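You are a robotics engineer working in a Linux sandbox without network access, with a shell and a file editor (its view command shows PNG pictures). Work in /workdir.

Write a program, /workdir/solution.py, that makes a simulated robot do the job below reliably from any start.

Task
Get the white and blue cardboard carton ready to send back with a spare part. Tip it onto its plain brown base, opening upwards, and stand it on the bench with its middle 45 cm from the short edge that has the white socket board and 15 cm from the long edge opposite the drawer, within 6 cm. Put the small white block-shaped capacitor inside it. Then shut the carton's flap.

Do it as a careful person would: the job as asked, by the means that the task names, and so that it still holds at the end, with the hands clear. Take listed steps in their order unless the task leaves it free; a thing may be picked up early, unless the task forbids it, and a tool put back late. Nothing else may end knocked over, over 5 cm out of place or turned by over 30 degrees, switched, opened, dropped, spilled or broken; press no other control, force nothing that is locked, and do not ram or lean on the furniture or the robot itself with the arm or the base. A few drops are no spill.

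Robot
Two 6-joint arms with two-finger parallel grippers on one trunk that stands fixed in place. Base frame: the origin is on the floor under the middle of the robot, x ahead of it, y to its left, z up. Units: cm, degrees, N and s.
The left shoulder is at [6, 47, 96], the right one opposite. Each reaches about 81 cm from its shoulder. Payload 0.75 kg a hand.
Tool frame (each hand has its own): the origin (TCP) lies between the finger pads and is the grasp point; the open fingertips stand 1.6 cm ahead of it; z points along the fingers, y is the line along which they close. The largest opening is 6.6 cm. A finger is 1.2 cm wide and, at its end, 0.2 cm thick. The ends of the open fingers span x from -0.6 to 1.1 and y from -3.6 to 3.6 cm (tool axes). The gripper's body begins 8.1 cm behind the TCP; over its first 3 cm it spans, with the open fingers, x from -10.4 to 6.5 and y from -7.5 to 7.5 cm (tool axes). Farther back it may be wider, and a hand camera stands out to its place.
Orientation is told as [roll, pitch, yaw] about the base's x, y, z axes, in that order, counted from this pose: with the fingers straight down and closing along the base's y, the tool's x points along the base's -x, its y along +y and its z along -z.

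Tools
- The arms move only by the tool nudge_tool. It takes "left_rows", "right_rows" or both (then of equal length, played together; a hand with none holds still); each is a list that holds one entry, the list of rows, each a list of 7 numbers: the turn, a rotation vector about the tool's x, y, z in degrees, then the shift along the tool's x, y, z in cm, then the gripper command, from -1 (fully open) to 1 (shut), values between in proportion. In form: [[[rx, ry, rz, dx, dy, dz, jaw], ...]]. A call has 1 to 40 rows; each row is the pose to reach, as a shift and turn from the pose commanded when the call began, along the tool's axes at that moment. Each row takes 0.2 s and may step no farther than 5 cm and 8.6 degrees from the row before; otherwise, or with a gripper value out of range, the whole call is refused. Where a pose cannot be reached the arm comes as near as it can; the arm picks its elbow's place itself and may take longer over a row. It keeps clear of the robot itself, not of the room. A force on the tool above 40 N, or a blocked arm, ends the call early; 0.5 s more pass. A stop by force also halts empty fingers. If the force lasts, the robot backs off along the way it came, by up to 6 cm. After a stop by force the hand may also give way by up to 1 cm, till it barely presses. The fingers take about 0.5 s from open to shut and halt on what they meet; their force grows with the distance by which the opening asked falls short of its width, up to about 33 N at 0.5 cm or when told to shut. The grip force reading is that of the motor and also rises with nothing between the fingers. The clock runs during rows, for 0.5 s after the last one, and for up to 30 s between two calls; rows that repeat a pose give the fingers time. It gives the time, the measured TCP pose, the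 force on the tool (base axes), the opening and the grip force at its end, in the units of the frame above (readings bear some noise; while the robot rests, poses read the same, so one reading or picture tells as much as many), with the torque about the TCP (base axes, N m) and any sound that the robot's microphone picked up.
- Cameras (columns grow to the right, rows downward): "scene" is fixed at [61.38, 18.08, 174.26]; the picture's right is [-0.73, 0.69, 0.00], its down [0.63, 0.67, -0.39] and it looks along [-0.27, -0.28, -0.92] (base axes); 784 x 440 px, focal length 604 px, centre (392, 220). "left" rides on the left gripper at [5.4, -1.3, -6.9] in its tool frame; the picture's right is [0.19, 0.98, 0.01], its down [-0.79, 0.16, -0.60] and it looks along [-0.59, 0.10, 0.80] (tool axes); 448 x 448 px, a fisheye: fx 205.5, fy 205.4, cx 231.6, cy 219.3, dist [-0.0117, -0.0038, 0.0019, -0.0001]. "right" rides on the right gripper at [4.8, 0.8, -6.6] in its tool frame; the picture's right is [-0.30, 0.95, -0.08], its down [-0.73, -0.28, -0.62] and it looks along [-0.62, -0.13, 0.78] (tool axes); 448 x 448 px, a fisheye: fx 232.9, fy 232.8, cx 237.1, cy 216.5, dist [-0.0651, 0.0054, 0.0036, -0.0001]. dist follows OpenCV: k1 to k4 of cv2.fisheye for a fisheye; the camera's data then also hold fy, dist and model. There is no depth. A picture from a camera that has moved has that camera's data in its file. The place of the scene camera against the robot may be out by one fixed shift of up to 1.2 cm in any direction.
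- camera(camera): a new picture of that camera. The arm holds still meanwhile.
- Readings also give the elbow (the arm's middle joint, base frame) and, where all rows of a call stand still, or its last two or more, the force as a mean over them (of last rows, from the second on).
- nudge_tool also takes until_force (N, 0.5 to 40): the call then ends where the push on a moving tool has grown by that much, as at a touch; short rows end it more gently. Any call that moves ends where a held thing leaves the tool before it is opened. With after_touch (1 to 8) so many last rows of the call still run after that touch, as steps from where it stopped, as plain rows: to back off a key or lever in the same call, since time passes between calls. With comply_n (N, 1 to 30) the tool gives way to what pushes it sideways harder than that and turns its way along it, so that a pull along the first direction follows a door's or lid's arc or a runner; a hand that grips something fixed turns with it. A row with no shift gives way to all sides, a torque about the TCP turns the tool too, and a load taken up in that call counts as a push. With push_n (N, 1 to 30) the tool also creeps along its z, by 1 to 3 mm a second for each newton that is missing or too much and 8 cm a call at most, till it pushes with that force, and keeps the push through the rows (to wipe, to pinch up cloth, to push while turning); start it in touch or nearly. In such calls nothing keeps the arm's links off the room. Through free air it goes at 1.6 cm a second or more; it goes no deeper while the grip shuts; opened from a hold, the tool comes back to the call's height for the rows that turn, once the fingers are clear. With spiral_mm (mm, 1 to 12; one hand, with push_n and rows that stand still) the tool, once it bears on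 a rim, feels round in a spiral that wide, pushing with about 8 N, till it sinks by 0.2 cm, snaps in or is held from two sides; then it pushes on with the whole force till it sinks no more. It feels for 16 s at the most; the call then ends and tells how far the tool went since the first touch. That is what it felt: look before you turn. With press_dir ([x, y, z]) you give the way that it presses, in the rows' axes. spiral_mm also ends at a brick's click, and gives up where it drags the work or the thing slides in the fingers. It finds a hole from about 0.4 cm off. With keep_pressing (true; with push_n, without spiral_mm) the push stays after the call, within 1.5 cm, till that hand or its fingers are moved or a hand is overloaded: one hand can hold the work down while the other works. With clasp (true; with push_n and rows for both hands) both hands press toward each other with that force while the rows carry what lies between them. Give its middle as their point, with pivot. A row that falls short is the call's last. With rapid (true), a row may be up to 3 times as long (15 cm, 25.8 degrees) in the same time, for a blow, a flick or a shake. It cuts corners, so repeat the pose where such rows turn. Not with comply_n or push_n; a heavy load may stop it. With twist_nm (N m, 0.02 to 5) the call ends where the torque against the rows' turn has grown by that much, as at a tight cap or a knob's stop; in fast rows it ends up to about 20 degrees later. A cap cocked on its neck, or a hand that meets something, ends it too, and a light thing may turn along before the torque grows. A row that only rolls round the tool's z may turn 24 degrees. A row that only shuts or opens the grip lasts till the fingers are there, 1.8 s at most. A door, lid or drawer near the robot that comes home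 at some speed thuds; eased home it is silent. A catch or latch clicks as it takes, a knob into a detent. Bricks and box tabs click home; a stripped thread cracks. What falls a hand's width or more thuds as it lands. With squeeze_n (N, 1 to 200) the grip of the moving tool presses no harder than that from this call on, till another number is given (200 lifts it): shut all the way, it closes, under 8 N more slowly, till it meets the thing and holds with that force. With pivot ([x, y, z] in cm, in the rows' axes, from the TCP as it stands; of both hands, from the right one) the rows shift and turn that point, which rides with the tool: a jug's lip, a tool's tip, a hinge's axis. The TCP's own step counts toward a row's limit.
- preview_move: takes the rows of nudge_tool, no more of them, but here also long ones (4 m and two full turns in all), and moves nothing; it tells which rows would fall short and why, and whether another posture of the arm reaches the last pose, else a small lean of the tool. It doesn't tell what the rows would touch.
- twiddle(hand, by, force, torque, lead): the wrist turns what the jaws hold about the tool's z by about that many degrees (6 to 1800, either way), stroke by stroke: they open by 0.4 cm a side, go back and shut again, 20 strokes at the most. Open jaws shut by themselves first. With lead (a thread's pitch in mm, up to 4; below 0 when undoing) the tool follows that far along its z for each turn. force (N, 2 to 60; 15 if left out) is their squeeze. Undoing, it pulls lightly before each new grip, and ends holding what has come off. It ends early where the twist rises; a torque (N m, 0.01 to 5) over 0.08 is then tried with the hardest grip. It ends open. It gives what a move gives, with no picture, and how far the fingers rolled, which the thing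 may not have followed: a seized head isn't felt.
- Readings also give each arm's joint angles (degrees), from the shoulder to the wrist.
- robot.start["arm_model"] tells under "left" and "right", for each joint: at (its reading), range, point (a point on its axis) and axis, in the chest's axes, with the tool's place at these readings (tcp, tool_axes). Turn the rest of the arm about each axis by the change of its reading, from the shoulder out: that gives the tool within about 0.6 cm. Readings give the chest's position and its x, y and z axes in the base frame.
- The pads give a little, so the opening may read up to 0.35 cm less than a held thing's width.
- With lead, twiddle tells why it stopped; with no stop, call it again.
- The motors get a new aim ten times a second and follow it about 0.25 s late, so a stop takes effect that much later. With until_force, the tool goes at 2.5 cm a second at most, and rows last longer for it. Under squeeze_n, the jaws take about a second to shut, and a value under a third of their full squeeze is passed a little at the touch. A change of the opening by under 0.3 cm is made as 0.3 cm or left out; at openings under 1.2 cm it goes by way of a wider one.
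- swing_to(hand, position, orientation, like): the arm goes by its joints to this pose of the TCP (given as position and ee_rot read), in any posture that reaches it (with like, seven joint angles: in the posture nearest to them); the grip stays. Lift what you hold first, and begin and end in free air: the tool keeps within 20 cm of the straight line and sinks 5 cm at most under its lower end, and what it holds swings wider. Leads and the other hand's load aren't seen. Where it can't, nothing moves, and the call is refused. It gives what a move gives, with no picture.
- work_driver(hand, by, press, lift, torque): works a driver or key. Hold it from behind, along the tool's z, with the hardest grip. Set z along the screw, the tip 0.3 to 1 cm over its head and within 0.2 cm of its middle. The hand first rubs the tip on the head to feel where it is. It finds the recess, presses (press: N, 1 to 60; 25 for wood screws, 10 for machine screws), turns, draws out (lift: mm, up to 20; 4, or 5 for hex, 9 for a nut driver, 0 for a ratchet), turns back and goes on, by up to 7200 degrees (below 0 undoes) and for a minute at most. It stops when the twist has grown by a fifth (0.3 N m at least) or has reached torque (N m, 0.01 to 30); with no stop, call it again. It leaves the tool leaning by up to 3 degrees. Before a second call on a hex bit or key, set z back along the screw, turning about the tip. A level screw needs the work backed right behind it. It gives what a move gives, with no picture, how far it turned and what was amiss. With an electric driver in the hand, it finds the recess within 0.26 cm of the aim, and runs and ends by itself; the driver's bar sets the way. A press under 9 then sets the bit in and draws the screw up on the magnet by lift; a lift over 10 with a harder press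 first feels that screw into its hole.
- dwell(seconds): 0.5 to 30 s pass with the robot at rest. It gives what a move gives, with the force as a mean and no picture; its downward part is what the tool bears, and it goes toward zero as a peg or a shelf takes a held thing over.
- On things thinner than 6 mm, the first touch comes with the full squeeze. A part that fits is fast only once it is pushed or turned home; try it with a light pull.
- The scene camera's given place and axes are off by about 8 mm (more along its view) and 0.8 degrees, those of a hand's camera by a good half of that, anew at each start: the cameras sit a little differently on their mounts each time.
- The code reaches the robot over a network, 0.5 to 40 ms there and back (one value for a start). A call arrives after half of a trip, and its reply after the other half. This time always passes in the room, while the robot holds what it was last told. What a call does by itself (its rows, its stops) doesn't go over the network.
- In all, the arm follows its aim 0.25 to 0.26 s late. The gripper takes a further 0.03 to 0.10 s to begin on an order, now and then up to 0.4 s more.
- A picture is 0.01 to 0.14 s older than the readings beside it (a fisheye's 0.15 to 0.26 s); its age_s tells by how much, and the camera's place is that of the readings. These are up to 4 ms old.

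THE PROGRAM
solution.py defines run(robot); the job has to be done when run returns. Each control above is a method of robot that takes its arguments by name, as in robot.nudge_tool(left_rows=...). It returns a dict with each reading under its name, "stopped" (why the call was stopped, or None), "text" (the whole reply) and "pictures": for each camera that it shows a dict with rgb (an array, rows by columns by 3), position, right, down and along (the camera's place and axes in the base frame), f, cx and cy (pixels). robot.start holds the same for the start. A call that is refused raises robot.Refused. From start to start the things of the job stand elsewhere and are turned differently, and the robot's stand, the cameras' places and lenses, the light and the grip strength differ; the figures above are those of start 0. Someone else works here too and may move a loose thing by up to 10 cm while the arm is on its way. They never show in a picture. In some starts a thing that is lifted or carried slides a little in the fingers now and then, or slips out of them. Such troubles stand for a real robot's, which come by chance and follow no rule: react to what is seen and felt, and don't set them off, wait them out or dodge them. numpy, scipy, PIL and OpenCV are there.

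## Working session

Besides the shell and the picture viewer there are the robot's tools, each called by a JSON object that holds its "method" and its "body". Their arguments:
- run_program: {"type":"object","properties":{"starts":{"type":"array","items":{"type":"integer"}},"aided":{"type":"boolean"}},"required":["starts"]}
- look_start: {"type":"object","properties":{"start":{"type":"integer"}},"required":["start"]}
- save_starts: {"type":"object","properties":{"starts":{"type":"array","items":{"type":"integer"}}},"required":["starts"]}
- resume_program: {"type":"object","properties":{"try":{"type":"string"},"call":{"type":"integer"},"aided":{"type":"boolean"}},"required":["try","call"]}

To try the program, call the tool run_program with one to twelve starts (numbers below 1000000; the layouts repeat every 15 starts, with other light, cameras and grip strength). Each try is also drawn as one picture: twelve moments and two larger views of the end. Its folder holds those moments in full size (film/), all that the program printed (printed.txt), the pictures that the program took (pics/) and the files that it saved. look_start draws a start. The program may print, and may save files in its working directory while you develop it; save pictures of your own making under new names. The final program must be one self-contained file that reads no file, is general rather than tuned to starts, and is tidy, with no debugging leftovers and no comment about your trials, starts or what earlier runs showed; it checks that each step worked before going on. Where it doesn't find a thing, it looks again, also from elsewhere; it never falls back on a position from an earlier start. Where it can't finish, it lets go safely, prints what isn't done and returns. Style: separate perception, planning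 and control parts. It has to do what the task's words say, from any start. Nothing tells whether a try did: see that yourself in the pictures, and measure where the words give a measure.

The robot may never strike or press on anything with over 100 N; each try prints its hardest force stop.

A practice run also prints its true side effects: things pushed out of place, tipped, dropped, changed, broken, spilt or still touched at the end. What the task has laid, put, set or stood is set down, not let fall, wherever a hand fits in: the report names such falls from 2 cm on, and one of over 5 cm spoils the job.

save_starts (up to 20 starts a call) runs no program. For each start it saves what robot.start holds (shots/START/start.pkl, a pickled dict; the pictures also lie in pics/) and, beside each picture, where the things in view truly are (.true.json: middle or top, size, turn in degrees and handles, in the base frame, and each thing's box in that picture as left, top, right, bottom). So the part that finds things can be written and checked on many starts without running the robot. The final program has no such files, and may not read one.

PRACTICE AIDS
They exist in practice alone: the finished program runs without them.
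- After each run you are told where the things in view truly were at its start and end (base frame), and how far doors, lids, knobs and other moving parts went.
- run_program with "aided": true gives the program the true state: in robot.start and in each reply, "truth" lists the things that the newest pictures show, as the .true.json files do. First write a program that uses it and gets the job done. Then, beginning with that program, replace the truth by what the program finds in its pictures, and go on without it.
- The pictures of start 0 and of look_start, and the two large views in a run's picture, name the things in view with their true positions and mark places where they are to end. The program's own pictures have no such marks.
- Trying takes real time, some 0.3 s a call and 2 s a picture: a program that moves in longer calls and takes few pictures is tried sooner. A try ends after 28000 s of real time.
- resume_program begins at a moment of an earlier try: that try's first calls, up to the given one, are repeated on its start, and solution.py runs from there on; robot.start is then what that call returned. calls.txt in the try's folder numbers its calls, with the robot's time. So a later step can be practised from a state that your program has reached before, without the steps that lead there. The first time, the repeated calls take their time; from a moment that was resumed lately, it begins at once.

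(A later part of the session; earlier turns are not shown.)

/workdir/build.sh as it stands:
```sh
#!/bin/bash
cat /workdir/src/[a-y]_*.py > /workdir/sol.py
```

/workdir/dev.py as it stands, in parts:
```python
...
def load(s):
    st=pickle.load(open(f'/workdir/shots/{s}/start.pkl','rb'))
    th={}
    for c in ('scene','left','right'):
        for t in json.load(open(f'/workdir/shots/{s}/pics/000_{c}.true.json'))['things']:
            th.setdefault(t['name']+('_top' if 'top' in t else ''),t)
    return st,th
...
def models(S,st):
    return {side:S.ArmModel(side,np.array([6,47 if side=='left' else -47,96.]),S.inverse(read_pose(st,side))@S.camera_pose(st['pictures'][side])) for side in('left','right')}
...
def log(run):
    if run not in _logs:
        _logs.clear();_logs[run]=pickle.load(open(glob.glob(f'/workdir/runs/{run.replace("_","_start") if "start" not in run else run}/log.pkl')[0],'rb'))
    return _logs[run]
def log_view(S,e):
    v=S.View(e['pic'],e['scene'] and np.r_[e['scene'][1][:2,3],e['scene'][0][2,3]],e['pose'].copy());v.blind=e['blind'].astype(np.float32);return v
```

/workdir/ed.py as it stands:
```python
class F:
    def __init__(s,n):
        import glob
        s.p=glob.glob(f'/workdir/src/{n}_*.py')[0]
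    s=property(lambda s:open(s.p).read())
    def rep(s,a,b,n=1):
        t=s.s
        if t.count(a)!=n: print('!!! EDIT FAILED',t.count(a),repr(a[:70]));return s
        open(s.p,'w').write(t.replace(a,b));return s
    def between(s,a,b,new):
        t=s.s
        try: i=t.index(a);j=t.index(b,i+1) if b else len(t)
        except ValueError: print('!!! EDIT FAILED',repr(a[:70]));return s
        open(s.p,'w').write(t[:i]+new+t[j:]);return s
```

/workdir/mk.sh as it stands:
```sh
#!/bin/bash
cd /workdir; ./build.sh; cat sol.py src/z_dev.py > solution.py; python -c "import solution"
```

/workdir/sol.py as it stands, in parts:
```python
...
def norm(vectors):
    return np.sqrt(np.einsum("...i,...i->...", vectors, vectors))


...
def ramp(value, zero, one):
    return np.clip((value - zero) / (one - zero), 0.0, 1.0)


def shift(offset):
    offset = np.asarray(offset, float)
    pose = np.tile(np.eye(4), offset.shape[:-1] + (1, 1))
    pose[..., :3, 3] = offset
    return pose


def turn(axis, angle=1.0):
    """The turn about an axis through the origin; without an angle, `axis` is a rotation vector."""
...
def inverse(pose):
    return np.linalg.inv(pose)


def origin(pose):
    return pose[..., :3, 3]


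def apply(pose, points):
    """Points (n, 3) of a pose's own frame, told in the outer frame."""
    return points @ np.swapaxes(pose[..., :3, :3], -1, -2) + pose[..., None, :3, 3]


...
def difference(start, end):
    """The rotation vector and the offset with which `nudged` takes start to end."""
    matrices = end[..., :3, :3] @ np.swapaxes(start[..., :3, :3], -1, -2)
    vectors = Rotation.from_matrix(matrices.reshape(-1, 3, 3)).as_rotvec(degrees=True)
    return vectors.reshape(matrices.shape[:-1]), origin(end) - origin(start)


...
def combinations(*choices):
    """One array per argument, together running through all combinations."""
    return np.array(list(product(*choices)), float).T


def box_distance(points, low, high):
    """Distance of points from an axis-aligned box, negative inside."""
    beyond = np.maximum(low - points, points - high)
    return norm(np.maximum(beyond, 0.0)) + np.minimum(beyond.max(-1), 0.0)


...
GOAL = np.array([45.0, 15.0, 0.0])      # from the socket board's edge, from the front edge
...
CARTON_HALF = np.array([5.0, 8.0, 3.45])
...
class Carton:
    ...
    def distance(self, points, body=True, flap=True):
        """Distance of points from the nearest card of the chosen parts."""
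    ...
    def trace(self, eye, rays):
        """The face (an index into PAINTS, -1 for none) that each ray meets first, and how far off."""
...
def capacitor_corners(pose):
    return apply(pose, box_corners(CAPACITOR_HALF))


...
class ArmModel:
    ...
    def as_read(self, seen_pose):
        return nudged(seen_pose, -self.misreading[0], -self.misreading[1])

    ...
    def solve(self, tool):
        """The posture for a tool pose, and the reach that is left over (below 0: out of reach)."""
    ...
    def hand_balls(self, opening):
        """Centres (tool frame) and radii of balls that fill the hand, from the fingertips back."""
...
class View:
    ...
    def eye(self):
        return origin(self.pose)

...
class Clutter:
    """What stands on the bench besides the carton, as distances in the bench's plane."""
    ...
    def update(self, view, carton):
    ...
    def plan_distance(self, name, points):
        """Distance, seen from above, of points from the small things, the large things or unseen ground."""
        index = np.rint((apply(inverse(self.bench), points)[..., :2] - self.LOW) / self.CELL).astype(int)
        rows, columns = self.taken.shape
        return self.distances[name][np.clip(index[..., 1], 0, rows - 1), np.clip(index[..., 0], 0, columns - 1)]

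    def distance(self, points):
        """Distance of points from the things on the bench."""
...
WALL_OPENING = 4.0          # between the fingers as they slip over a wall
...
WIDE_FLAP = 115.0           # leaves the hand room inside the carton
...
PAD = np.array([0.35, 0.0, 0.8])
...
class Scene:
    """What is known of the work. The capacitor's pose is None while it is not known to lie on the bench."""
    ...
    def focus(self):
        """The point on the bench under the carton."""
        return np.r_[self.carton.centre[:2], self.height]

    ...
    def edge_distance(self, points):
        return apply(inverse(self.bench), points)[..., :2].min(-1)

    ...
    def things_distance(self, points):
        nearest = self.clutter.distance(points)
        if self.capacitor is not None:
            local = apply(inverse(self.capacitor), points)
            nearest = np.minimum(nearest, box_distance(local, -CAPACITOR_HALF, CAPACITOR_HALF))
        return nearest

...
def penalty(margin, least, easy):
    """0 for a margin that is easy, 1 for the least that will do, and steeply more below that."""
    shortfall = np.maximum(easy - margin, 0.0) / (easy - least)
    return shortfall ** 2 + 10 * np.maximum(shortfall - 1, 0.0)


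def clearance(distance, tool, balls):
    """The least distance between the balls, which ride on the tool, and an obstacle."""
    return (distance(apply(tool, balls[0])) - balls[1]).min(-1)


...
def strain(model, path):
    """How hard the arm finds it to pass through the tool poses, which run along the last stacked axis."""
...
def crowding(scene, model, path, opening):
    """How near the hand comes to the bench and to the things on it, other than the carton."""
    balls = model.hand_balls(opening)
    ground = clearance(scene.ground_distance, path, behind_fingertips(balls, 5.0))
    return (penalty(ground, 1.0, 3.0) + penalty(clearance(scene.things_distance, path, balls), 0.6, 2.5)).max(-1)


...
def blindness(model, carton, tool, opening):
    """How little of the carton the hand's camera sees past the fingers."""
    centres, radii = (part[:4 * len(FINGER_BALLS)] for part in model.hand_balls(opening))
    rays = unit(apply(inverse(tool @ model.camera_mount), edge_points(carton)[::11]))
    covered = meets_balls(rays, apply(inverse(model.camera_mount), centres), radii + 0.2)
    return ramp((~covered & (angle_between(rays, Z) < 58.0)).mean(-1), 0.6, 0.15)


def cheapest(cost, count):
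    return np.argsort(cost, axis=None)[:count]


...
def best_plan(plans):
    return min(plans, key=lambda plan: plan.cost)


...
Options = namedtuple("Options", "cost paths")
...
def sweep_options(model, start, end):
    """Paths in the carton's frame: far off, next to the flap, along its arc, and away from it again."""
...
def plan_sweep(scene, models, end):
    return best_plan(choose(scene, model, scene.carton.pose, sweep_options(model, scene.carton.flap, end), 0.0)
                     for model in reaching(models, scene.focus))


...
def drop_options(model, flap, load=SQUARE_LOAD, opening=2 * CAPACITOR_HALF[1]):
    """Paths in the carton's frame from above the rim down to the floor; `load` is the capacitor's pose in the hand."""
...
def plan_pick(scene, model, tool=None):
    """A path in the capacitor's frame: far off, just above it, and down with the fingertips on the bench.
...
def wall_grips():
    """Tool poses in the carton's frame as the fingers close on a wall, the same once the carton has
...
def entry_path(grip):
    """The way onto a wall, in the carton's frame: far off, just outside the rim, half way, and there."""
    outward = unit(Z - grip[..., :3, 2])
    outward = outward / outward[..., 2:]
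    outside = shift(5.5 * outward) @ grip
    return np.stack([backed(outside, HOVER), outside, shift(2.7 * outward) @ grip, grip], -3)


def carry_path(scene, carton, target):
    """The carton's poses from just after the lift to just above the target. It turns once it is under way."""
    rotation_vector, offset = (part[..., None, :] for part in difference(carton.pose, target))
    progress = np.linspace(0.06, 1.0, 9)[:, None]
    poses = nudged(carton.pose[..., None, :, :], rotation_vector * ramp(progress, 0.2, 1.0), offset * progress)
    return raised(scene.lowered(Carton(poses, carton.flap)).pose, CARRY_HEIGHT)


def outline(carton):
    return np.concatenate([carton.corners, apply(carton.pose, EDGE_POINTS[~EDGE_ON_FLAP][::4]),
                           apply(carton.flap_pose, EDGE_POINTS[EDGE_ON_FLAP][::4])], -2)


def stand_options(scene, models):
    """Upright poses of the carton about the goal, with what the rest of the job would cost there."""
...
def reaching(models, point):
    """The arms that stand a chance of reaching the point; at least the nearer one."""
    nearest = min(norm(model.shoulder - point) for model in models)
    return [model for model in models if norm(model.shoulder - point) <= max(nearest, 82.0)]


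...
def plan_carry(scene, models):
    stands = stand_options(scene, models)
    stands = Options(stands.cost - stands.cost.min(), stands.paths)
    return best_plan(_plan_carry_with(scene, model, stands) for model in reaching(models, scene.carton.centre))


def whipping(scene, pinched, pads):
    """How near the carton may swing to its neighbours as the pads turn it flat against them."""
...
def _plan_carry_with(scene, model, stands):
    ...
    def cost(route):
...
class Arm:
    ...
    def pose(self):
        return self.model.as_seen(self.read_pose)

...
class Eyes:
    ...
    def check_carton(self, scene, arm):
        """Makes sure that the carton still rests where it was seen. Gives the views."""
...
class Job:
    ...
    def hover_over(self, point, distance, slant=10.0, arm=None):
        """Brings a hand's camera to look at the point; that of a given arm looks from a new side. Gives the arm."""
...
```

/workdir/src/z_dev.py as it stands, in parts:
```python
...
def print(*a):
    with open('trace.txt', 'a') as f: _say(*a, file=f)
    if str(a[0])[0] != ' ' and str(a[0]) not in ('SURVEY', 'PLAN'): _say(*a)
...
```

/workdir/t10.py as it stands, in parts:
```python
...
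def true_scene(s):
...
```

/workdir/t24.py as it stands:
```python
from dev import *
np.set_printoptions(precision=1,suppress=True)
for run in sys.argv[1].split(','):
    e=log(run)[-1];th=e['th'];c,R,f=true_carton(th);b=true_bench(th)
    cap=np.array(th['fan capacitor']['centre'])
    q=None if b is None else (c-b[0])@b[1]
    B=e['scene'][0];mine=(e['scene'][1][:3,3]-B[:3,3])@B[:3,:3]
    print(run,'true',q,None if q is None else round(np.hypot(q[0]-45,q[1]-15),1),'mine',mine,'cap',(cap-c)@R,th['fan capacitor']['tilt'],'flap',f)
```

View /workdir/v/a.png

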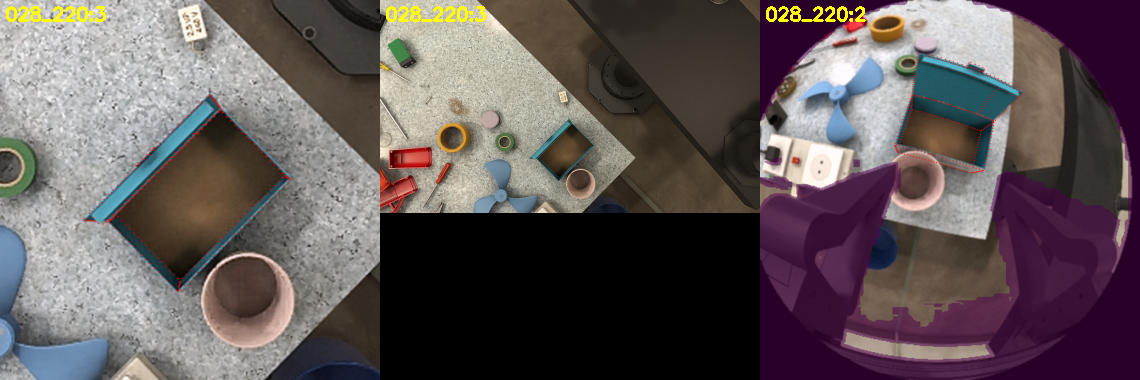

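```bash
cd /workdir; cat >> dev.py <<'E'
def log_scene(S,run,k):
    L=log(run);e=L[k];n=L[min(k+1,len(L)-1)]['scene'];cl=S.Clutter(n[0]);c=S.Carton(*n[1:3])
    for j in range(2,k+1):
        if j==2 or ('survey' in L[j]['who'] and not L[j]['side']):
            v=log_view(S,L[j]);f=L[j].get('fit')
            if L[j]['side'] and f: v.pose=f[2]@S.inverse(L[j]['tool'])@v.pose
            cl.update(v,S.Carton(*L[min(j+1,len(L)-1)]['scene'][1:3]))
    ms=models(S,load(0)[0])
    for x in L[:k+1]:
        if x['side']:
            m=ms[x['side']];m.camera_mount=S.inverse(x['tool'])@x['pose']
            if x.get('fit'): m.misreading=S.difference(x['read'],x['fit'][2])
    return S.Scene(n[0],cl,c,n[3]),list(ms.values())
E
cat > t25.py <<'E'
from t15 import *
from sol import *
def explain(scene,models):
    st=stand_options(scene,models);print('stand min',st.cost.min());st=Options(st.cost-st.cost.min(),st.paths)
    carton=scene.carton
    for model in reaching(models,carton.centre):
        p=S._plan_carry_with(scene,model,st);g=p.path[-1];ent=carton.pose@p.path;pin=carton.pose@g@inverse(p.hold)
        ends=p.target@entry_path(p.hold)[1::2];car=carry_path(scene,Carton(pin,carton.flap),p.target);tools=car@p.hold
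        tg=inverse(scene.bench)@p.target
        print(model.side,'%.1f'%p.cost,'pad',apply(g,PAD[None])[0],'z',g[:3,2],'mis',difference(g,p.hold)[0],'at',tg[:2,3],round(np.degrees(np.arctan2(tg[1,0],tg[0,0]))),'misread',model.misreading[1])
        print('  strain %.1f crowd %.1f card %.1f blind %.1f whip %.1f | end strain %.1f crowd %.1f | path %.1f %.1f %.1f'%(strain(model,ent[1:]),crowding(scene,model,ent,4.),penalty(clearance(carton.distance,ent,model.hand_balls(4.)),.5,1.8).max(),blindness(model,carton,ent[0],4.),whipping(scene,pin,origin(ent[-1])),strain(model,ends),crowding(scene,model,ends,4.),.5*strain(model,tools),crowding(scene,model,tools,0.),ramp(scene.things_distance(outline(Carton(car,carton.flap))).min(-1),1.7,-1).sum()*3),'spare',model.solve(model.as_read(ent))[1],model.solve(model.as_read(ends))[1])
if __name__=='__main__':
    explain(*log_scene(S,sys.argv[1],int(sys.argv[2])))
E
python t25.py 028_220 3; python t10.py "[10,25,40,55,70,85]"
```

```text
stand min 1.1849639547150947
left 31.5 pad [1.2 7.9 1.6] z [-0.7 -0.  -0.7] mis [12.   1.3 12. ] at [42.5 12.5] 180 misread [0.8 1.5 2. ]
  strain 0.0 crowd 0.1 card 2.9 blind 0.0 whip 0.0 | end strain 18.3 crowd 0.0 | path 7.9 0.0 0.0 spare [16.8 14.9 14.4 13.8] [-0.5 -2.2]
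right 23.9 pad [0.  7.9 1.6] z [ 0.8 -0.2 -0.5] mis [-0.  0. 12.] at [45.  11.4] 180 misread [0. 0. 0.]
  strain 0.0 crowd 0.0 card 16.0 blind 0.0 whip 0.0 | end strain 0.0 crowd 0.0 | path 0.0 0.0 0.0 spare [12.5  7.2  5.9  4.6] [17.8 17.3]
 10 std f 72 carry l 2.7 pad [2.2 7.9 1.6] z [-0.3  0.1 -1. ] mis 12 at [45.  11.4] yaw  -60 open l 0.4 pick l 0.1/5.4 drop 0.3 (15.7) shut l 0.2 t 2 3
 25 std f 72 carry l 5.5 pad [-1.2  7.9  1.6] z [-0.7 -0.1 -0.7] mis 12 at [42.5 12.5] yaw -135 open r 0.6 pick r 0.0/5.4 drop 0.1 (18.4) shut r 0.0 t 4 7
 40 std f 88 carry l 6.9 pad [4.9 4.5 1.6] z [-0.3 -0.5 -0.8] mis 17 at [45.  11.4] yaw  180 open r 0.7 pick r 0.0/5.4 drop 0.1 (2.7) shut r 0.1 t 3 7
 55 std f 74 carry l 6.4 pad [-1.2  7.9  1.6] z [-0.7 -0.1 -0.7] mis 12 at [45.  11.4] yaw -165 open r 0.9 pick r 0.0/5.4 drop 0.2 (14.8) shut r 0.1 t 3 7
 70 std f 63 carry l 4.9 pad [-0.   7.9  1.6] z [-0.7 -0.  -0.7] mis 17 at [42.5 12.5] yaw  165 open l 1.2 pick r 1.2/6.5 drop 0.1 (16.2) shut r 0.0 t 3 7
 85 std f101 carry r 0.5 pad [0.  7.9 0.8] z [-0.3  0.1 -1. ] mis 12 at [46.4 13.6] yaw  180 open r 0.3 pick r 0.0/5.4 drop 0.3 (0.8) shut r 0.1 t 2 3
```

```bash
cd /workdir; cat > t26.py <<'E'
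from t10 import *
def one(s):
    sc,ms=true_scene(s)
    if sc is None: return []
    rng=np.random.default_rng(s);o=[]
    p=S.plan_carry(sc,ms);o.append(('c0',s,p.cost,None))
    def floor(k): return S.apply(k.pose,np.column_stack(S.combinations(*[np.linspace(-1,1,5)]*3))*S.CARTON_HALF)
    n=0
    for _ in range(60):
        d=rng.uniform(5,10)*S.turn(S.Z,rng.uniform(0,360))[:3,0];k=replace(sc.carton,pose=S.shift(d)@sc.carton.pose)
        if sc.things_distance(floor(k)).min()<.3 or sc.edge_distance(floor(k)).min()<0: continue
        s2=replace(sc,carton=k)
        if k.tilt<5 and k.flap<85 and S.plan_sweep(s2,ms,S.WIDE_FLAP).cost<2.5: s2=replace(s2,carton=replace(k,flap=115.))
        o.append(('c',s,S.plan_carry(s2,ms).cost,d));n+=1
        if n==2: break
    if sc.capacitor is not None:
        s2=replace(sc,carton=S.Carton(p.target,115.));n=0
        for _ in range(100):
            d=rng.uniform(5,10)*S.turn(S.Z,rng.uniform(0,360))[:3,0];c=S.shift(d)@sc.capacitor;q=S.capacitor_corners(c)
            if sc.clutter.distance(q).min()<.3 or sc.edge_distance(q).min()<0 or S.box_distance(S.apply(S.inverse(p.target),q),-S.CARTON_HALF,S.CARTON_HALF).min()<.3: continue
            s3=replace(s2,capacitor=c);o.append(('p',s,min(S.plan_pick(s3,m).cost for m in S.reaching(ms,s3.focus)),(d,p.target)));n+=1
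            if n==6: break
    return o
if __name__=='__main__':
    o=sum(Pool(2).map(one,eval(sys.argv[1]),1),[]);pickle.dump(o,open('v/mc.pkl','wb'))
    for t in ('c0','c','p'):
        c=np.array([x[2] for x in o if x[0]==t]);print(t,len(c),np.percentile(c,[50,75,90,95]),(c>8).sum(),(c>12).sum(),[(x[1],round(x[2])) for x in o if x[0]==t and x[2]>8])
E
time python t26.py "range(100)"
```

```text
c0 99 [1.9 3.  4.7 5.5] 0 0 []
c 198 [1.9 3.5 5.9 8.3] 12 4 [(10, 8), (20, 9), (49, 11), (51, 16), (55, 18), (63, 11), (67, 10), (71, 12), (80, 8), (81, 11), (86, 17), (92, 18)]
p 594 [0.2 0.5 1.3 1.7] 0 0 []
real	7m24.794s
user	13m42.910s
sys	0m50.410s
```

```bash
cd /workdir; cat > t27.py <<'E'
from t10 import *
from t25 import explain
import io,contextlib
def case(x):
    sc,ms=true_scene(x[1]);k=replace(sc.carton,pose=S.shift(x[3])@sc.carton.pose);s2=replace(sc,carton=k)
    if k.tilt<5 and k.flap<85 and S.plan_sweep(s2,ms,S.WIDE_FLAP).cost<2.5: s2=replace(s2,carton=replace(k,flap=115.))
    return s2,ms
def one(x):
    s2,ms=case(x);b=io.StringIO()
    with contextlib.redirect_stdout(b):
        print('##',x[1],'tilt %.0f flap %.0f'%(s2.carton.tilt,s2.carton.flap),s2.carton.centre,S.apply(S.inverse(s2.bench),s2.focus[None])[0,:2],'cup',s2.clutter.cup,end=' ');explain(s2,ms)
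    return ' '.join(b.getvalue().replace('\n  ',' ').split(' ')).replace('  ',' ')
if __name__=='__main__':
    for r in Pool(2).imap(one,[x for x in pickle.load(open('v/mc.pkl','rb')) if x[0]=='c' and x[2]>10]): print(r,end='')
E
python t27.py | sed -E 's/ +/ /g; s/misread \[[^]]*\]//'
```

```text
## 49 tilt 0 flap 97 [45.2 9.3 80.3] [19.8 23.4] cup [ 9.7 18.4] stand min 0.5619405501995873
left 11.3 pad [-1.2 -7.9 1.6] z [-0.7 0. -0.7] mis [-12. 1.3 -12. ] at [45. 11.4] -150  strain 0.0 crowd 0.2 card 0.0 blind 0.0 whip 0.3 | end strain 0.2 crowd 0.1 | path 0.0 0.0 7.6 spare [6.4 5.2 5. 4.6] [4.5 2.6]
right 17.7 pad [1.2 7.9 0.7] z [ 0.3 -0.2 -0.9] mis [12. -0. 0.] at [47.5 12.5] -135  strain 8.0 crowd 0.0 card 0.4 blind 0.0 whip 2.9 | end strain 0.0 crowd 0.0 | path 0.5 0.0 1.2 spare [-0.4 -1.1 -1.2 -1.3] [23.1 24.5]
## 51 tilt 90 flap 80 [52.9 12.6 81.3] [22.4 24.5] cup [10.7 17.5] stand min 3.6387875025595964
left 218.7 pad [2.2 7.9 0.8] z [-0.8 -0.3 -0.5] mis [ 12. -1.3 -12. ] at [42.5 12.5] 150  strain 133.0 crowd 0.0 card 11.6 blind 0.0 whip 9.9 | end strain 1.9 crowd 0.3 | path 56.4 0.0 1.7 spare [-22.3 -16.8 -13.8 -10.9] [3.5 0.3]
right 15.8 pad [4.9 2.2 1.6] z [-0.1 -0.9 -0.5] mis [ 0. -12. 0.] at [45. 11.4] 180  strain 1.3 crowd 0.0 card 9.9 blind 0.0 whip 1.8 | end strain 0.1 crowd 0.1 | path 0.1 0.0 0.7 spare [9.4 3. 1.9 0.7] [14.8 11.6]
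## 55 tilt 0 flap 115 [60.3 -8.4 78.5] [20.6 23.9] cup [ 8.2 18.6] stand min 0.6080958310877529
left 26.4 pad [4.9 4.5 1.6] z [ 0.3 -0.8 -0.5] mis [ 1.3 12. -12. ] at [45. 11.4] 180  strain 0.9 crowd 2.7 card 11.4 blind 0.0 whip 0.7 | end strain 0.0 crowd 0.3 | path 0.0 0.0 7.0 spare [11.5 4.8 3.1 1.4] [10.1 7.2]
right 17.6 pad [2.2 7.9 0.8] z [ 0.5 -0.2 -0.8] mis [12. 0. 0.] at [46.4 13.6] 90  strain 0.5 crowd 0.0 card 0.6 blind 0.0 whip 2.7 | end strain 0.0 crowd 0.0 | path 0.0 0.0 3.2 spare [5. 2. 1.5 0.8] [10.5 11.1]
## 63 tilt 88 flap 94 [64.3 -5.6 82.6] [35.6 21.2] cup [14.3 20.1] stand min 4.068310339568669
left 591.9 pad [2.2 7.9 0.8] z [-0.8 -0.3 -0.5] mis [ 12. -1.3 -12. ] at [42.5 12.5] 150  strain 357.6 crowd 0.0 card 10.0 blind 0.0 whip 1.1 | end strain 57.9 crowd 14.9 | path 146.4 0.2 0.3 spare [-39.1 -34.1 -31.2 -28.5] [-3.3 -6.3]
right 10.8 pad [4.9 0. 1.6] z [ 0. -0.9 -0.5] mis [0. 0. 0.] at [45. 11.4] 180  strain 0.6 crowd 0.0 card 2.4 blind 0.0 whip 4.8 | end strain 0.1 crowd 0.0 | path 0.1 0.0 1.3 spare [8.9 3.4 2.7 1.8] [14.4 11.4]
## 71 tilt 89 flap 86 [56.6 6.1 82.9] [25.1 22. ] cup [13.8 14.4] stand min 3.6435114837919227
left 353.3 pad [2.2 7.9 0.8] z [-0.8 -0.3 -0.5] mis [ 12. -1.3 -12. ] at [41.4 15. ] 150  strain 198.5 crowd 0.0 card 11.6 blind 0.0 whip 12.6 | end strain 26.0 crowd 0.5 | path 82.8 0.0 2.6 spare [-28.1 -22.8 -19.8 -16.9] [ 0.4 -2.5]
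right 11.5 pad [4.9 4.5 1.6] z [-0.2 -0.8 -0.5] mis [ 0. 0. 12.] at [45. 11.4] 180  strain 0.0 crowd 0.0 card 8.6 blind 0.0 whip 0.1 | end strain 0.0 crowd 0.0 | path 0.1 0.0 0.0 spare [12.9 7.2 6.2 5. ] [16.7 13.7]
## 81 tilt 90 flap 75 [52.3 10.8 81.8] [23.2 22.7] cup [10.7 17.5] stand min 3.853297474235924
left 233.2 pad [2.2 7.9 0.8] z [-0.8 -0.3 -0.5] mis [ 12. -1.3 -12. ] at [42.5 12.5] 150  strain 146.0 crowd 0.0 card 11.6 blind 0.0 whip 0.0 | end strain 1.8 crowd 0.4 | path 61.7 0.0 0.3 spare [-23.6 -18.1 -15.1 -12.2] [3.5 0.4]
right 10.5 pad [4.9 0. 1.6] z [-0.1 -0.9 -0.5] mis [ 0. -12. -0.] at [45. 11.4] 180  strain 2.0 crowd 0.0 card 2.6 blind 0.0 whip 2.2 | end strain 0.2 crowd 0.6 | path 0.4 0.0 0.4 spare [8. 2.1 1.1 0. ] [13.1 9.9]
## 86 tilt 90 flap 79 [57.5 6.5 82.7] [25.4 22.9] cup [13.8 14.4] stand min 3.790835501563081
left 394.5 pad [2.2 7.9 0.8] z [-0.9 0.1 -0.5] mis [-12. -0. 0.] at [42.5 12.5] 165  strain 228.6 crowd 0.0 card 12.2 blind 0.0 whip 6.2 | end strain 43.0 crowd 2.2 | path 100.9 0.0 0.0 spare [-30.6 -25.1 -22.1 -19.3] [-0.8 -4.1]
right 16.7 pad [4.9 4.5 0.8] z [ 0. -0.9 -0.5] mis [0. 0. 0.] at [45. 11.4] 180  strain 0.3 crowd 0.0 card 12.6 blind 0.0 whip 2.7 | end strain 0.0 crowd 0.0 | path 0.0 0.0 0.3 spare [8.1 3.4 3.1 2.5] [17.1 13.9]
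## 92 tilt 0 flap 115 [54.5 8.1 78.9] [21.9 22.3] cup [ 8.5 19. ] stand min 2.3589393456998344
left 115.9 pad [-1.2 7.9 1.6] z [-0.7 -0.1 -0.7] mis [12. -0. 0.] at [41.4 15. ] 150  strain 0.8 crowd 0.6 card 0.4 blind 0.0 whip 0.0 | end strain 66.5 crowd 0.0 | path 31.7 0.0 0.0 spare [16.1 11.1 10.1 9. ] [-6.4 -8.2]
right 17.5 pad [4.9 4.5 1.6] z [ 0. -0.7 -0.7] mis [-1.3 12. 12. ] at [42.5 12.5] 150  strain 0.2 crowd 2.4 card 8.8 blind 0.0 whip 0.2 | end strain 0.1 crowd 0.0 | path 0.1 0.0 0.8 spare [9.7 4.7 3.7 2.7] [10.5 8.7]
```

```bash
cd /workdir; cat > e1.py <<'E'
from ed import F
F('e').between('def stand_options(','def reaching(','''def footing(scene, poses):
    """How badly the carton would stand at these upright poses."""
    floor = np.column_stack(combinations(np.linspace(-1, 1, 5), np.linspace(-1, 1, 7), [-1])) * CARTON_HALF
    floor = apply(poses, floor)
    cost = penalty(scene.edge_distance(floor).min(-1), 1.0, 4.0)
    cost += 2 * penalty(scene.things_distance(floor).min(-1), 1.0, 4.5)
    return cost + 0.5 * ramp(scene.clutter.plan_distance("unseen", floor), 2.0, -2.0).mean(-1)


def upright_poses(scene, spots):
    """The carton standing on each of these spots of the bench's frame, turned every way."""
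    spot, yaw = combinations(range(len(spots)), range(0, 360, 15))
    return scene.bench @ shift(np.array(spots)[spot.astype(int)] + CARTON_HALF[2] * Z) @ turn(Z, yaw)


def goal_stands(scene, models):
    """Poses of the carton about the goal, with how much more than at the best one the rest of the job costs."""
    poses = upright_poses(scene, [GOAL] + [GOAL + radius * turn(Z, heading)[:3, 0]
                                           for radius, heading in product((2.0, 3.6), range(0, 360, 45))])
    cost = footing(scene, poses) + 0.8 * (norm((origin(poses) - scene.goal)[:, :2]) / 3.6) ** 2
    if scene.capacitor is not None:
        apart = norm((outline(Carton(poses, WIDE_FLAP)) - origin(scene.capacitor))[..., :2]).min(-1)
        cost += 1.5 * ramp(apart, 10.0, 3.0) ** 2
    filling, shutting = [], []
    for model in reaching(models, scene.goal):
        for costs, options, moments in ((filling, drop_options(model, WIDE_FLAP), [2]),
                                        (shutting, sweep_options(model, WIDE_FLAP, 0.0), [1, 5, 8])):
            some = np.argsort(options.cost)[::max(len(options.cost) // 120, 1)]
            paths = poses[:, None, None] @ options.paths[some][:, moments]
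            costs.append((options.cost[some] + strain(model, paths)).min(-1))
    cost += np.min(filling, 0) + np.min(shutting, 0)
    return Options(cost - cost.min(), poses)


def halfway_stands(scene, models):
    """Poses of the carton on its way to the goal, with what it costs to take it up from there again."""
    here = apply(inverse(scene.bench), scene.focus[None])[0]
    poses = upright_poses(scene, [here + part * (GOAL - here) + aside * Y
                                  for part, aside in product((0.3, 0.45, 0.6, 0.75), (-8, -5, -2, 1, 4))])
    grips, _, grip_costs = wall_grips(play=(0,))
    regrips = []
    for model in reaching(models, scene.goal):
        cost = grip_costs + brushing(model, Carton(np.eye(4), scene.carton.flap), entry_path(grips))
        some = cheapest(cost, 150)
        ends = np.stack([poses, shift((scene.goal - origin(poses)) * (1, 1, 0)) @ poses], 1)
        regrips.append((cost[some] + strain(model, ends[:, None] @ grips[some, None])).min(-1))
    return Options(REGRIP_COST + footing(scene, poses) + np.min(regrips, 0), poses)


''').between('def plan_carry(','def whipping(','''def plan_carry(scene, models):
    """Carries the carton to the goal or, where that is too hard at one go, part of the way."""
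    def carry_to(stands):
        return best_plan(_plan_carry_with(scene, model, stands) for model in reaching(models, scene.carton.centre))

    direct = carry_to(goal_stands(scene, models))
    if direct.cost < 2 * REGRIP_COST:
        return direct
    return best_plan([direct, carry_to(halfway_stands(scene, models))])


''').rep('''def wall_grips():
    """Tool poses in the carton's frame as the fingers close on a wall, the same once the carton has
    turned to lie flat against the pads, and a cost for each."""''','''def wall_grips(play=(-12, 0, 12)):
    """Tool poses in the carton's frame as the fingers close on a wall, aslant by the angles in `play`;
    the same once the carton has turned to lie flat against the pads; and a cost for each."""''').rep('''range(-60, 61, 15), (0, 180),
                                                             (-12, 0, 12), (-12, 0, 12))''','''range(-60, 61, 15), (0, 180),
                                                             play, play)''').rep('''    cost += penalty(clearance(carton.distance, entries, model.hand_balls(WALL_OPENING)), 0.5, 1.8).max(-1)
''','''    cost += brushing(model, carton, entries)
''').rep('''def carry_path(''','''def brushing(model, carton, entries):
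    return penalty(clearance(carton.distance, entries, model.hand_balls(WALL_OPENING)), 0.5, 1.8).max(-1)


def carry_path(''').rep('''AFFORDABLE = 12.0
''','''AFFORDABLE = 12.0
REGRIP_COST = 3.0
''')
E
python e1.py; ./build.sh; sed -i 's/st=stand_options(scene,models);print(.stand min.,st.cost.min());st=Options(st.cost-st.cost.min(),st.paths)/print()/; s/    for model in reaching(models,carton.centre):/    for st,model in sorted(product((goal_stands(scene,models),halfway_stands(scene,models)),reaching(models,carton.centre)),key=lambda a:S._plan_carry_with(scene,a[1],a[0]).cost)[:2]:/' t25.py; python t25.py 028_220 3; python - <<'E'
from t25 import *
sc,ms=log_scene(S,'028_220',3);ms[1].misreading=(np.zeros(3),ms[0].misreading[1]);explain(sc,ms)
E
python t27.py | sed -E 's/ +/ /g; s/misread \[[^]]*\]//; s/spare.*//' | awk 'NR%3!=0'
```

```text
left 5.9 pad [-1.2  7.9  1.6] z [-0.7 -0.  -0.7] mis [12.   1.3 12. ] at [26.5 16.1] -135 misread [0.8 1.5 2. ]
  strain 0.0 crowd 0.0 card 0.0 blind 0.0 whip 0.0 | end strain 0.2 crowd 0.0 | path 0.3 0.0 0.0 spare [15.7 13.4 13.  12.3] [5.1 3.1]
right 23.9 pad [0.  7.9 1.6] z [ 0.8 -0.2 -0.5] mis [-0.  0. 12.] at [45.  11.4] 180 misread [0. 0. 0.]
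  strain 0.0 crowd 0.0 card 16.0 blind 0.0 whip 0.0 | end strain 0.0 crowd 0.0 | path 0.0 0.0 0.0 spare [12.5  7.2  5.9  4.6] [17.8 17.3]

left 4.9 pad [0.  7.9 1.6] z [-0.5  0.1 -0.9] mis [ 0.  0. 12.] at [26.5 16.1] -150 misread [0.8 1.5 2. ]
  strain 0.0 crowd 0.0 card 0.1 blind 0.0 whip 0.0 | end strain 0.0 crowd 0.0 | path 0.0 0.0 0.0 spare [8.6 8.7 8.7 8.5] [3.1 2.1]
right 24.0 pad [0.  7.9 1.6] z [ 0.8 -0.2 -0.5] mis [-0.  0. 12.] at [45.  11.4] 180 misread [0.8 1.5 2. ]
  strain 0.0 crowd 0.0 card 16.0 blind 0.0 whip 0.0 | end strain 0.0 crowd 0.0 | path 0.0 0.0 0.0 spare [14.3  8.8  7.5  6.1] [19.  18.2]
## 49 tilt 0 flap 97 [45.2 9.3 80.3] [19.8 23.4] cup [ 9.7 18.4] 
left 7.3 pad [ 4.9 -4.5 1.6] z [-0. 0. -1.] mis [ 0. 0. -12.] at [27.4 12.9] -105  strain 0.0 crowd 0.3 card 0.2 blind -0.0 whip 0.2 | end strain 0.0 crowd 0.0 | path 0.0 0.4 0.8 
## 51 tilt 90 flap 80 [52.9 12.6 81.3] [22.4 24.5] cup [10.7 17.5] 
right 15.8 pad [4.9 2.2 1.6] z [-0.1 -0.9 -0.5] mis [ 0. -12. 0.] at [45. 11.4] 180  strain 1.3 crowd 0.0 card 9.9 blind 0.0 whip 1.8 | end strain 0.1 crowd 0.1 | path 0.1 0.0 0.7 
## 55 tilt 0 flap 115 [60.3 -8.4 78.5] [20.6 23.9] cup [ 8.2 18.6] 
right 15.3 pad [2.2 7.9 1.6] z [ 0.5 -0.1 -0.9] mis [-0. -0. 12.] at [31.6 14.9] -120  strain 0.8 crowd 0.0 card 0.2 blind 0.0 whip 0.7 | end strain 0.0 crowd 0.0 | path 0.2 0.0 0.2 
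## 63 tilt 88 flap 94 [64.3 -5.6 82.6] [35.6 21.2] cup [14.3 20.1] 
right 10.8 pad [4.9 0. 1.6] z [ 0. -0.9 -0.5] mis [0. 0. 0.] at [45. 11.4] 180  strain 0.6 crowd 0.0 card 2.4 blind 0.0 whip 4.8 | end strain 0.1 crowd 0.0 | path 0.1 0.0 1.3 
## 71 tilt 89 flap 86 [56.6 6.1 82.9] [25.1 22. ] cup [13.8 14.4] 
right 11.5 pad [4.9 4.5 1.6] z [-0.2 -0.8 -0.5] mis [ 0. 0. 12.] at [45. 11.4] 180  strain 0.0 crowd 0.0 card 8.6 blind 0.0 whip 0.1 | end strain 0.0 crowd 0.0 | path 0.1 0.0 0.0 
## 81 tilt 90 flap 75 [52.3 10.8 81.8] [23.2 22.7] cup [10.7 17.5] 
right 10.5 pad [4.9 0. 1.6] z [-0.1 -0.9 -0.5] mis [ 0. -12. -0.] at [45. 11.4] 180  strain 2.0 crowd 0.0 card 2.6 blind 0.0 whip 2.2 | end strain 0.2 crowd 0.6 | path 0.4 0.0 0.4 
## 86 tilt 90 flap 79 [57.5 6.5 82.7] [25.4 22.9] cup [13.8 14.4] 
right 16.7 pad [4.9 4.5 0.8] z [ 0. -0.9 -0.5] mis [0. 0. 0.] at [45. 11.4] 180  strain 0.3 crowd 0.0 card 12.6 blind 0.0 whip 2.7 | end strain 0.0 crowd 0.0 | path 0.0 0.0 0.3 
## 92 tilt 0 flap 115 [54.5 8.1 78.9] [21.9 22.3] cup [ 8.5 19. ] 
left 5.3 pad [-0. -7.9 1.6] z [-0.5 0.2 -0.8] mis [-12. -0. -0.] at [28.8 15.1] -135  strain 0.0 crowd 0.4 card 0.1 blind 0.0 whip 0.0 | end strain 0.1 crowd 0.0 | path 0.1 0.0 0.0 
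```

```bash
cd /workdir; python - <<'E'
from t15 import *
A=[]
for p in sorted(glob.glob('runs/02[5-8]*/log.pkl')):
    L=log(p.split('/')[1]);m={}
    for x in L:
        if x['side'] and x.get('fit') and x['side'] not in m: m[x['side']]=S.difference(x['read'],x['fit'][2])[1]
    if len(m)==2: A.append(list(m.values()))
A=np.array(A);print(len(A),A.mean(0),A[:,1].std(0),(A[:,1]-A[:,0]).std(0))
for k in (0,.5,.7,1): d=S.norm(A[:,1]-k*A[:,0]);print(k,d.mean().round(2),d.max().round(2))
E
```

```text
19 [[-0.3  0.1  0.6]
 [-0.4  0.   0.6]] [0.8 0.9 0.7] [0.6 0.5 0.5]
0 1.48 2.72
0.5 1.04 1.85
0.7 0.92 1.66
1 0.85 1.75
```

```bash
cd /workdir; cat > e1.py <<'E'
from ed import F
F('e').rep('AFFORDABLE = 12.0','AFFORDABLE = 20.0')
F('g').rep('''        views = list(self.eyes.check_carton(scene, self.hover_over(scene.focus, 36.0)))
''','''        arm = self.hover_over(scene.focus, 36.0)
        views = list(self.eyes.check_carton(scene, arm))
        for model in self.models:       # most of the offset is the scene camera's, so it holds for both arms
            model.misreading = model.misreading[0], arm.model.misreading[1]
''')
E
python e1.py; ./mk.sh; cat > sumr.sh <<'E'
#!/bin/bash
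# usage: sumr.sh 029
R=$(ls -d runs/$1_* | sed 's/runs\///; s/start//' | tr '\n' ',' | sed 's/,$//')
python t24.py $R | sed -E 's/ +/ /g' | while read l; do r=${l%% *}; echo "$l" '|' $(grep -E '^PLAN' runs/${r/_/_start}/trace.txt | grep -v look | sed -E 's/^PLAN ([a-z]+) .* (l|r)(eft|ight) ([0-9.]+) z.*/\1 \2\4/' | awk '{v=substr($2,2)+0; if ($1=="carry"||v>2.5) print}'); done
E
chmod +x sumr.sh; ./sumr.sh 028
```

```text
028_210 true [47. 13.4 3.4] 2.5 mine [46.1 13.6 3.5] cap [-2. -1.1 -2.4] 0 flap -0.0 | carry l1.1 carry l0.7
028_211 true [45.2 14.1 3.4] 0.9 mine [44.7 14.8 3.5] cap [ 0.2 -0.1 -2.3] 0 flap -0.0 | carry r1.7
028_212 true [45.4 12.9 3.4] 2.2 mine [45. 13. 3.5] cap [-1.3 0.7 -2.4] 0 flap -0.0 | carry r1.1
028_213 true [46.5 11.7 3.4] 3.6 mine [45.3 11.9 3.5] cap [-2.2 0. -2.3] 0 flap -0.0 | carry r1.8
028_214 true [46.2 14.1 3.4] 1.5 mine [45.5 14.7 3.5] cap [-2.5 0.2 -0.7] 47 flap -0.0 | carry l2.3
028_215 true [43.3 12.2 3.5] 3.2 mine [42.6 12.5 3.5] cap [-2.6 -1.7 -2.4] 0 flap -0.0 | carry r1.6
028_216 true [45.2 12.1 3.4] 2.9 mine [44.6 12.8 3.5] cap [-2.1 -0.4 -2.4] 0 flap -0.0 | carry r1.5 carry r1.4
028_217 true [48.1 14.7 3.4] 3.1 mine [47.1 14.8 3.5] cap [-1.6 0.3 -2.4] 0 flap -0.0 | carry r3.1
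028_218 true [44.4 12.4 3.4] 2.6 mine [43. 12.7 3.5] cap [-2.1 1.4 -2.3] 0 flap -0.0 | carry r1.0
028_219 true [45.8 10.7 3.4] 4.4 mine [44.4 10.9 3.5] cap [-0.6 0.3 -2.4] 0 flap -0.0 | carry r2.2
028_220 true [19.4 14.8 3.5] 25.6 mine [18.6 15.2 3.6] cap [-12.7 11.9 -2.7] 0 flap 97.8 |
028_221 true [45.8 11.7 3.4] 3.4 mine [44.9 11.6 3.5] cap [-1.2 0.3 -2.4] 0 flap -0.0 | carry r1.7
```

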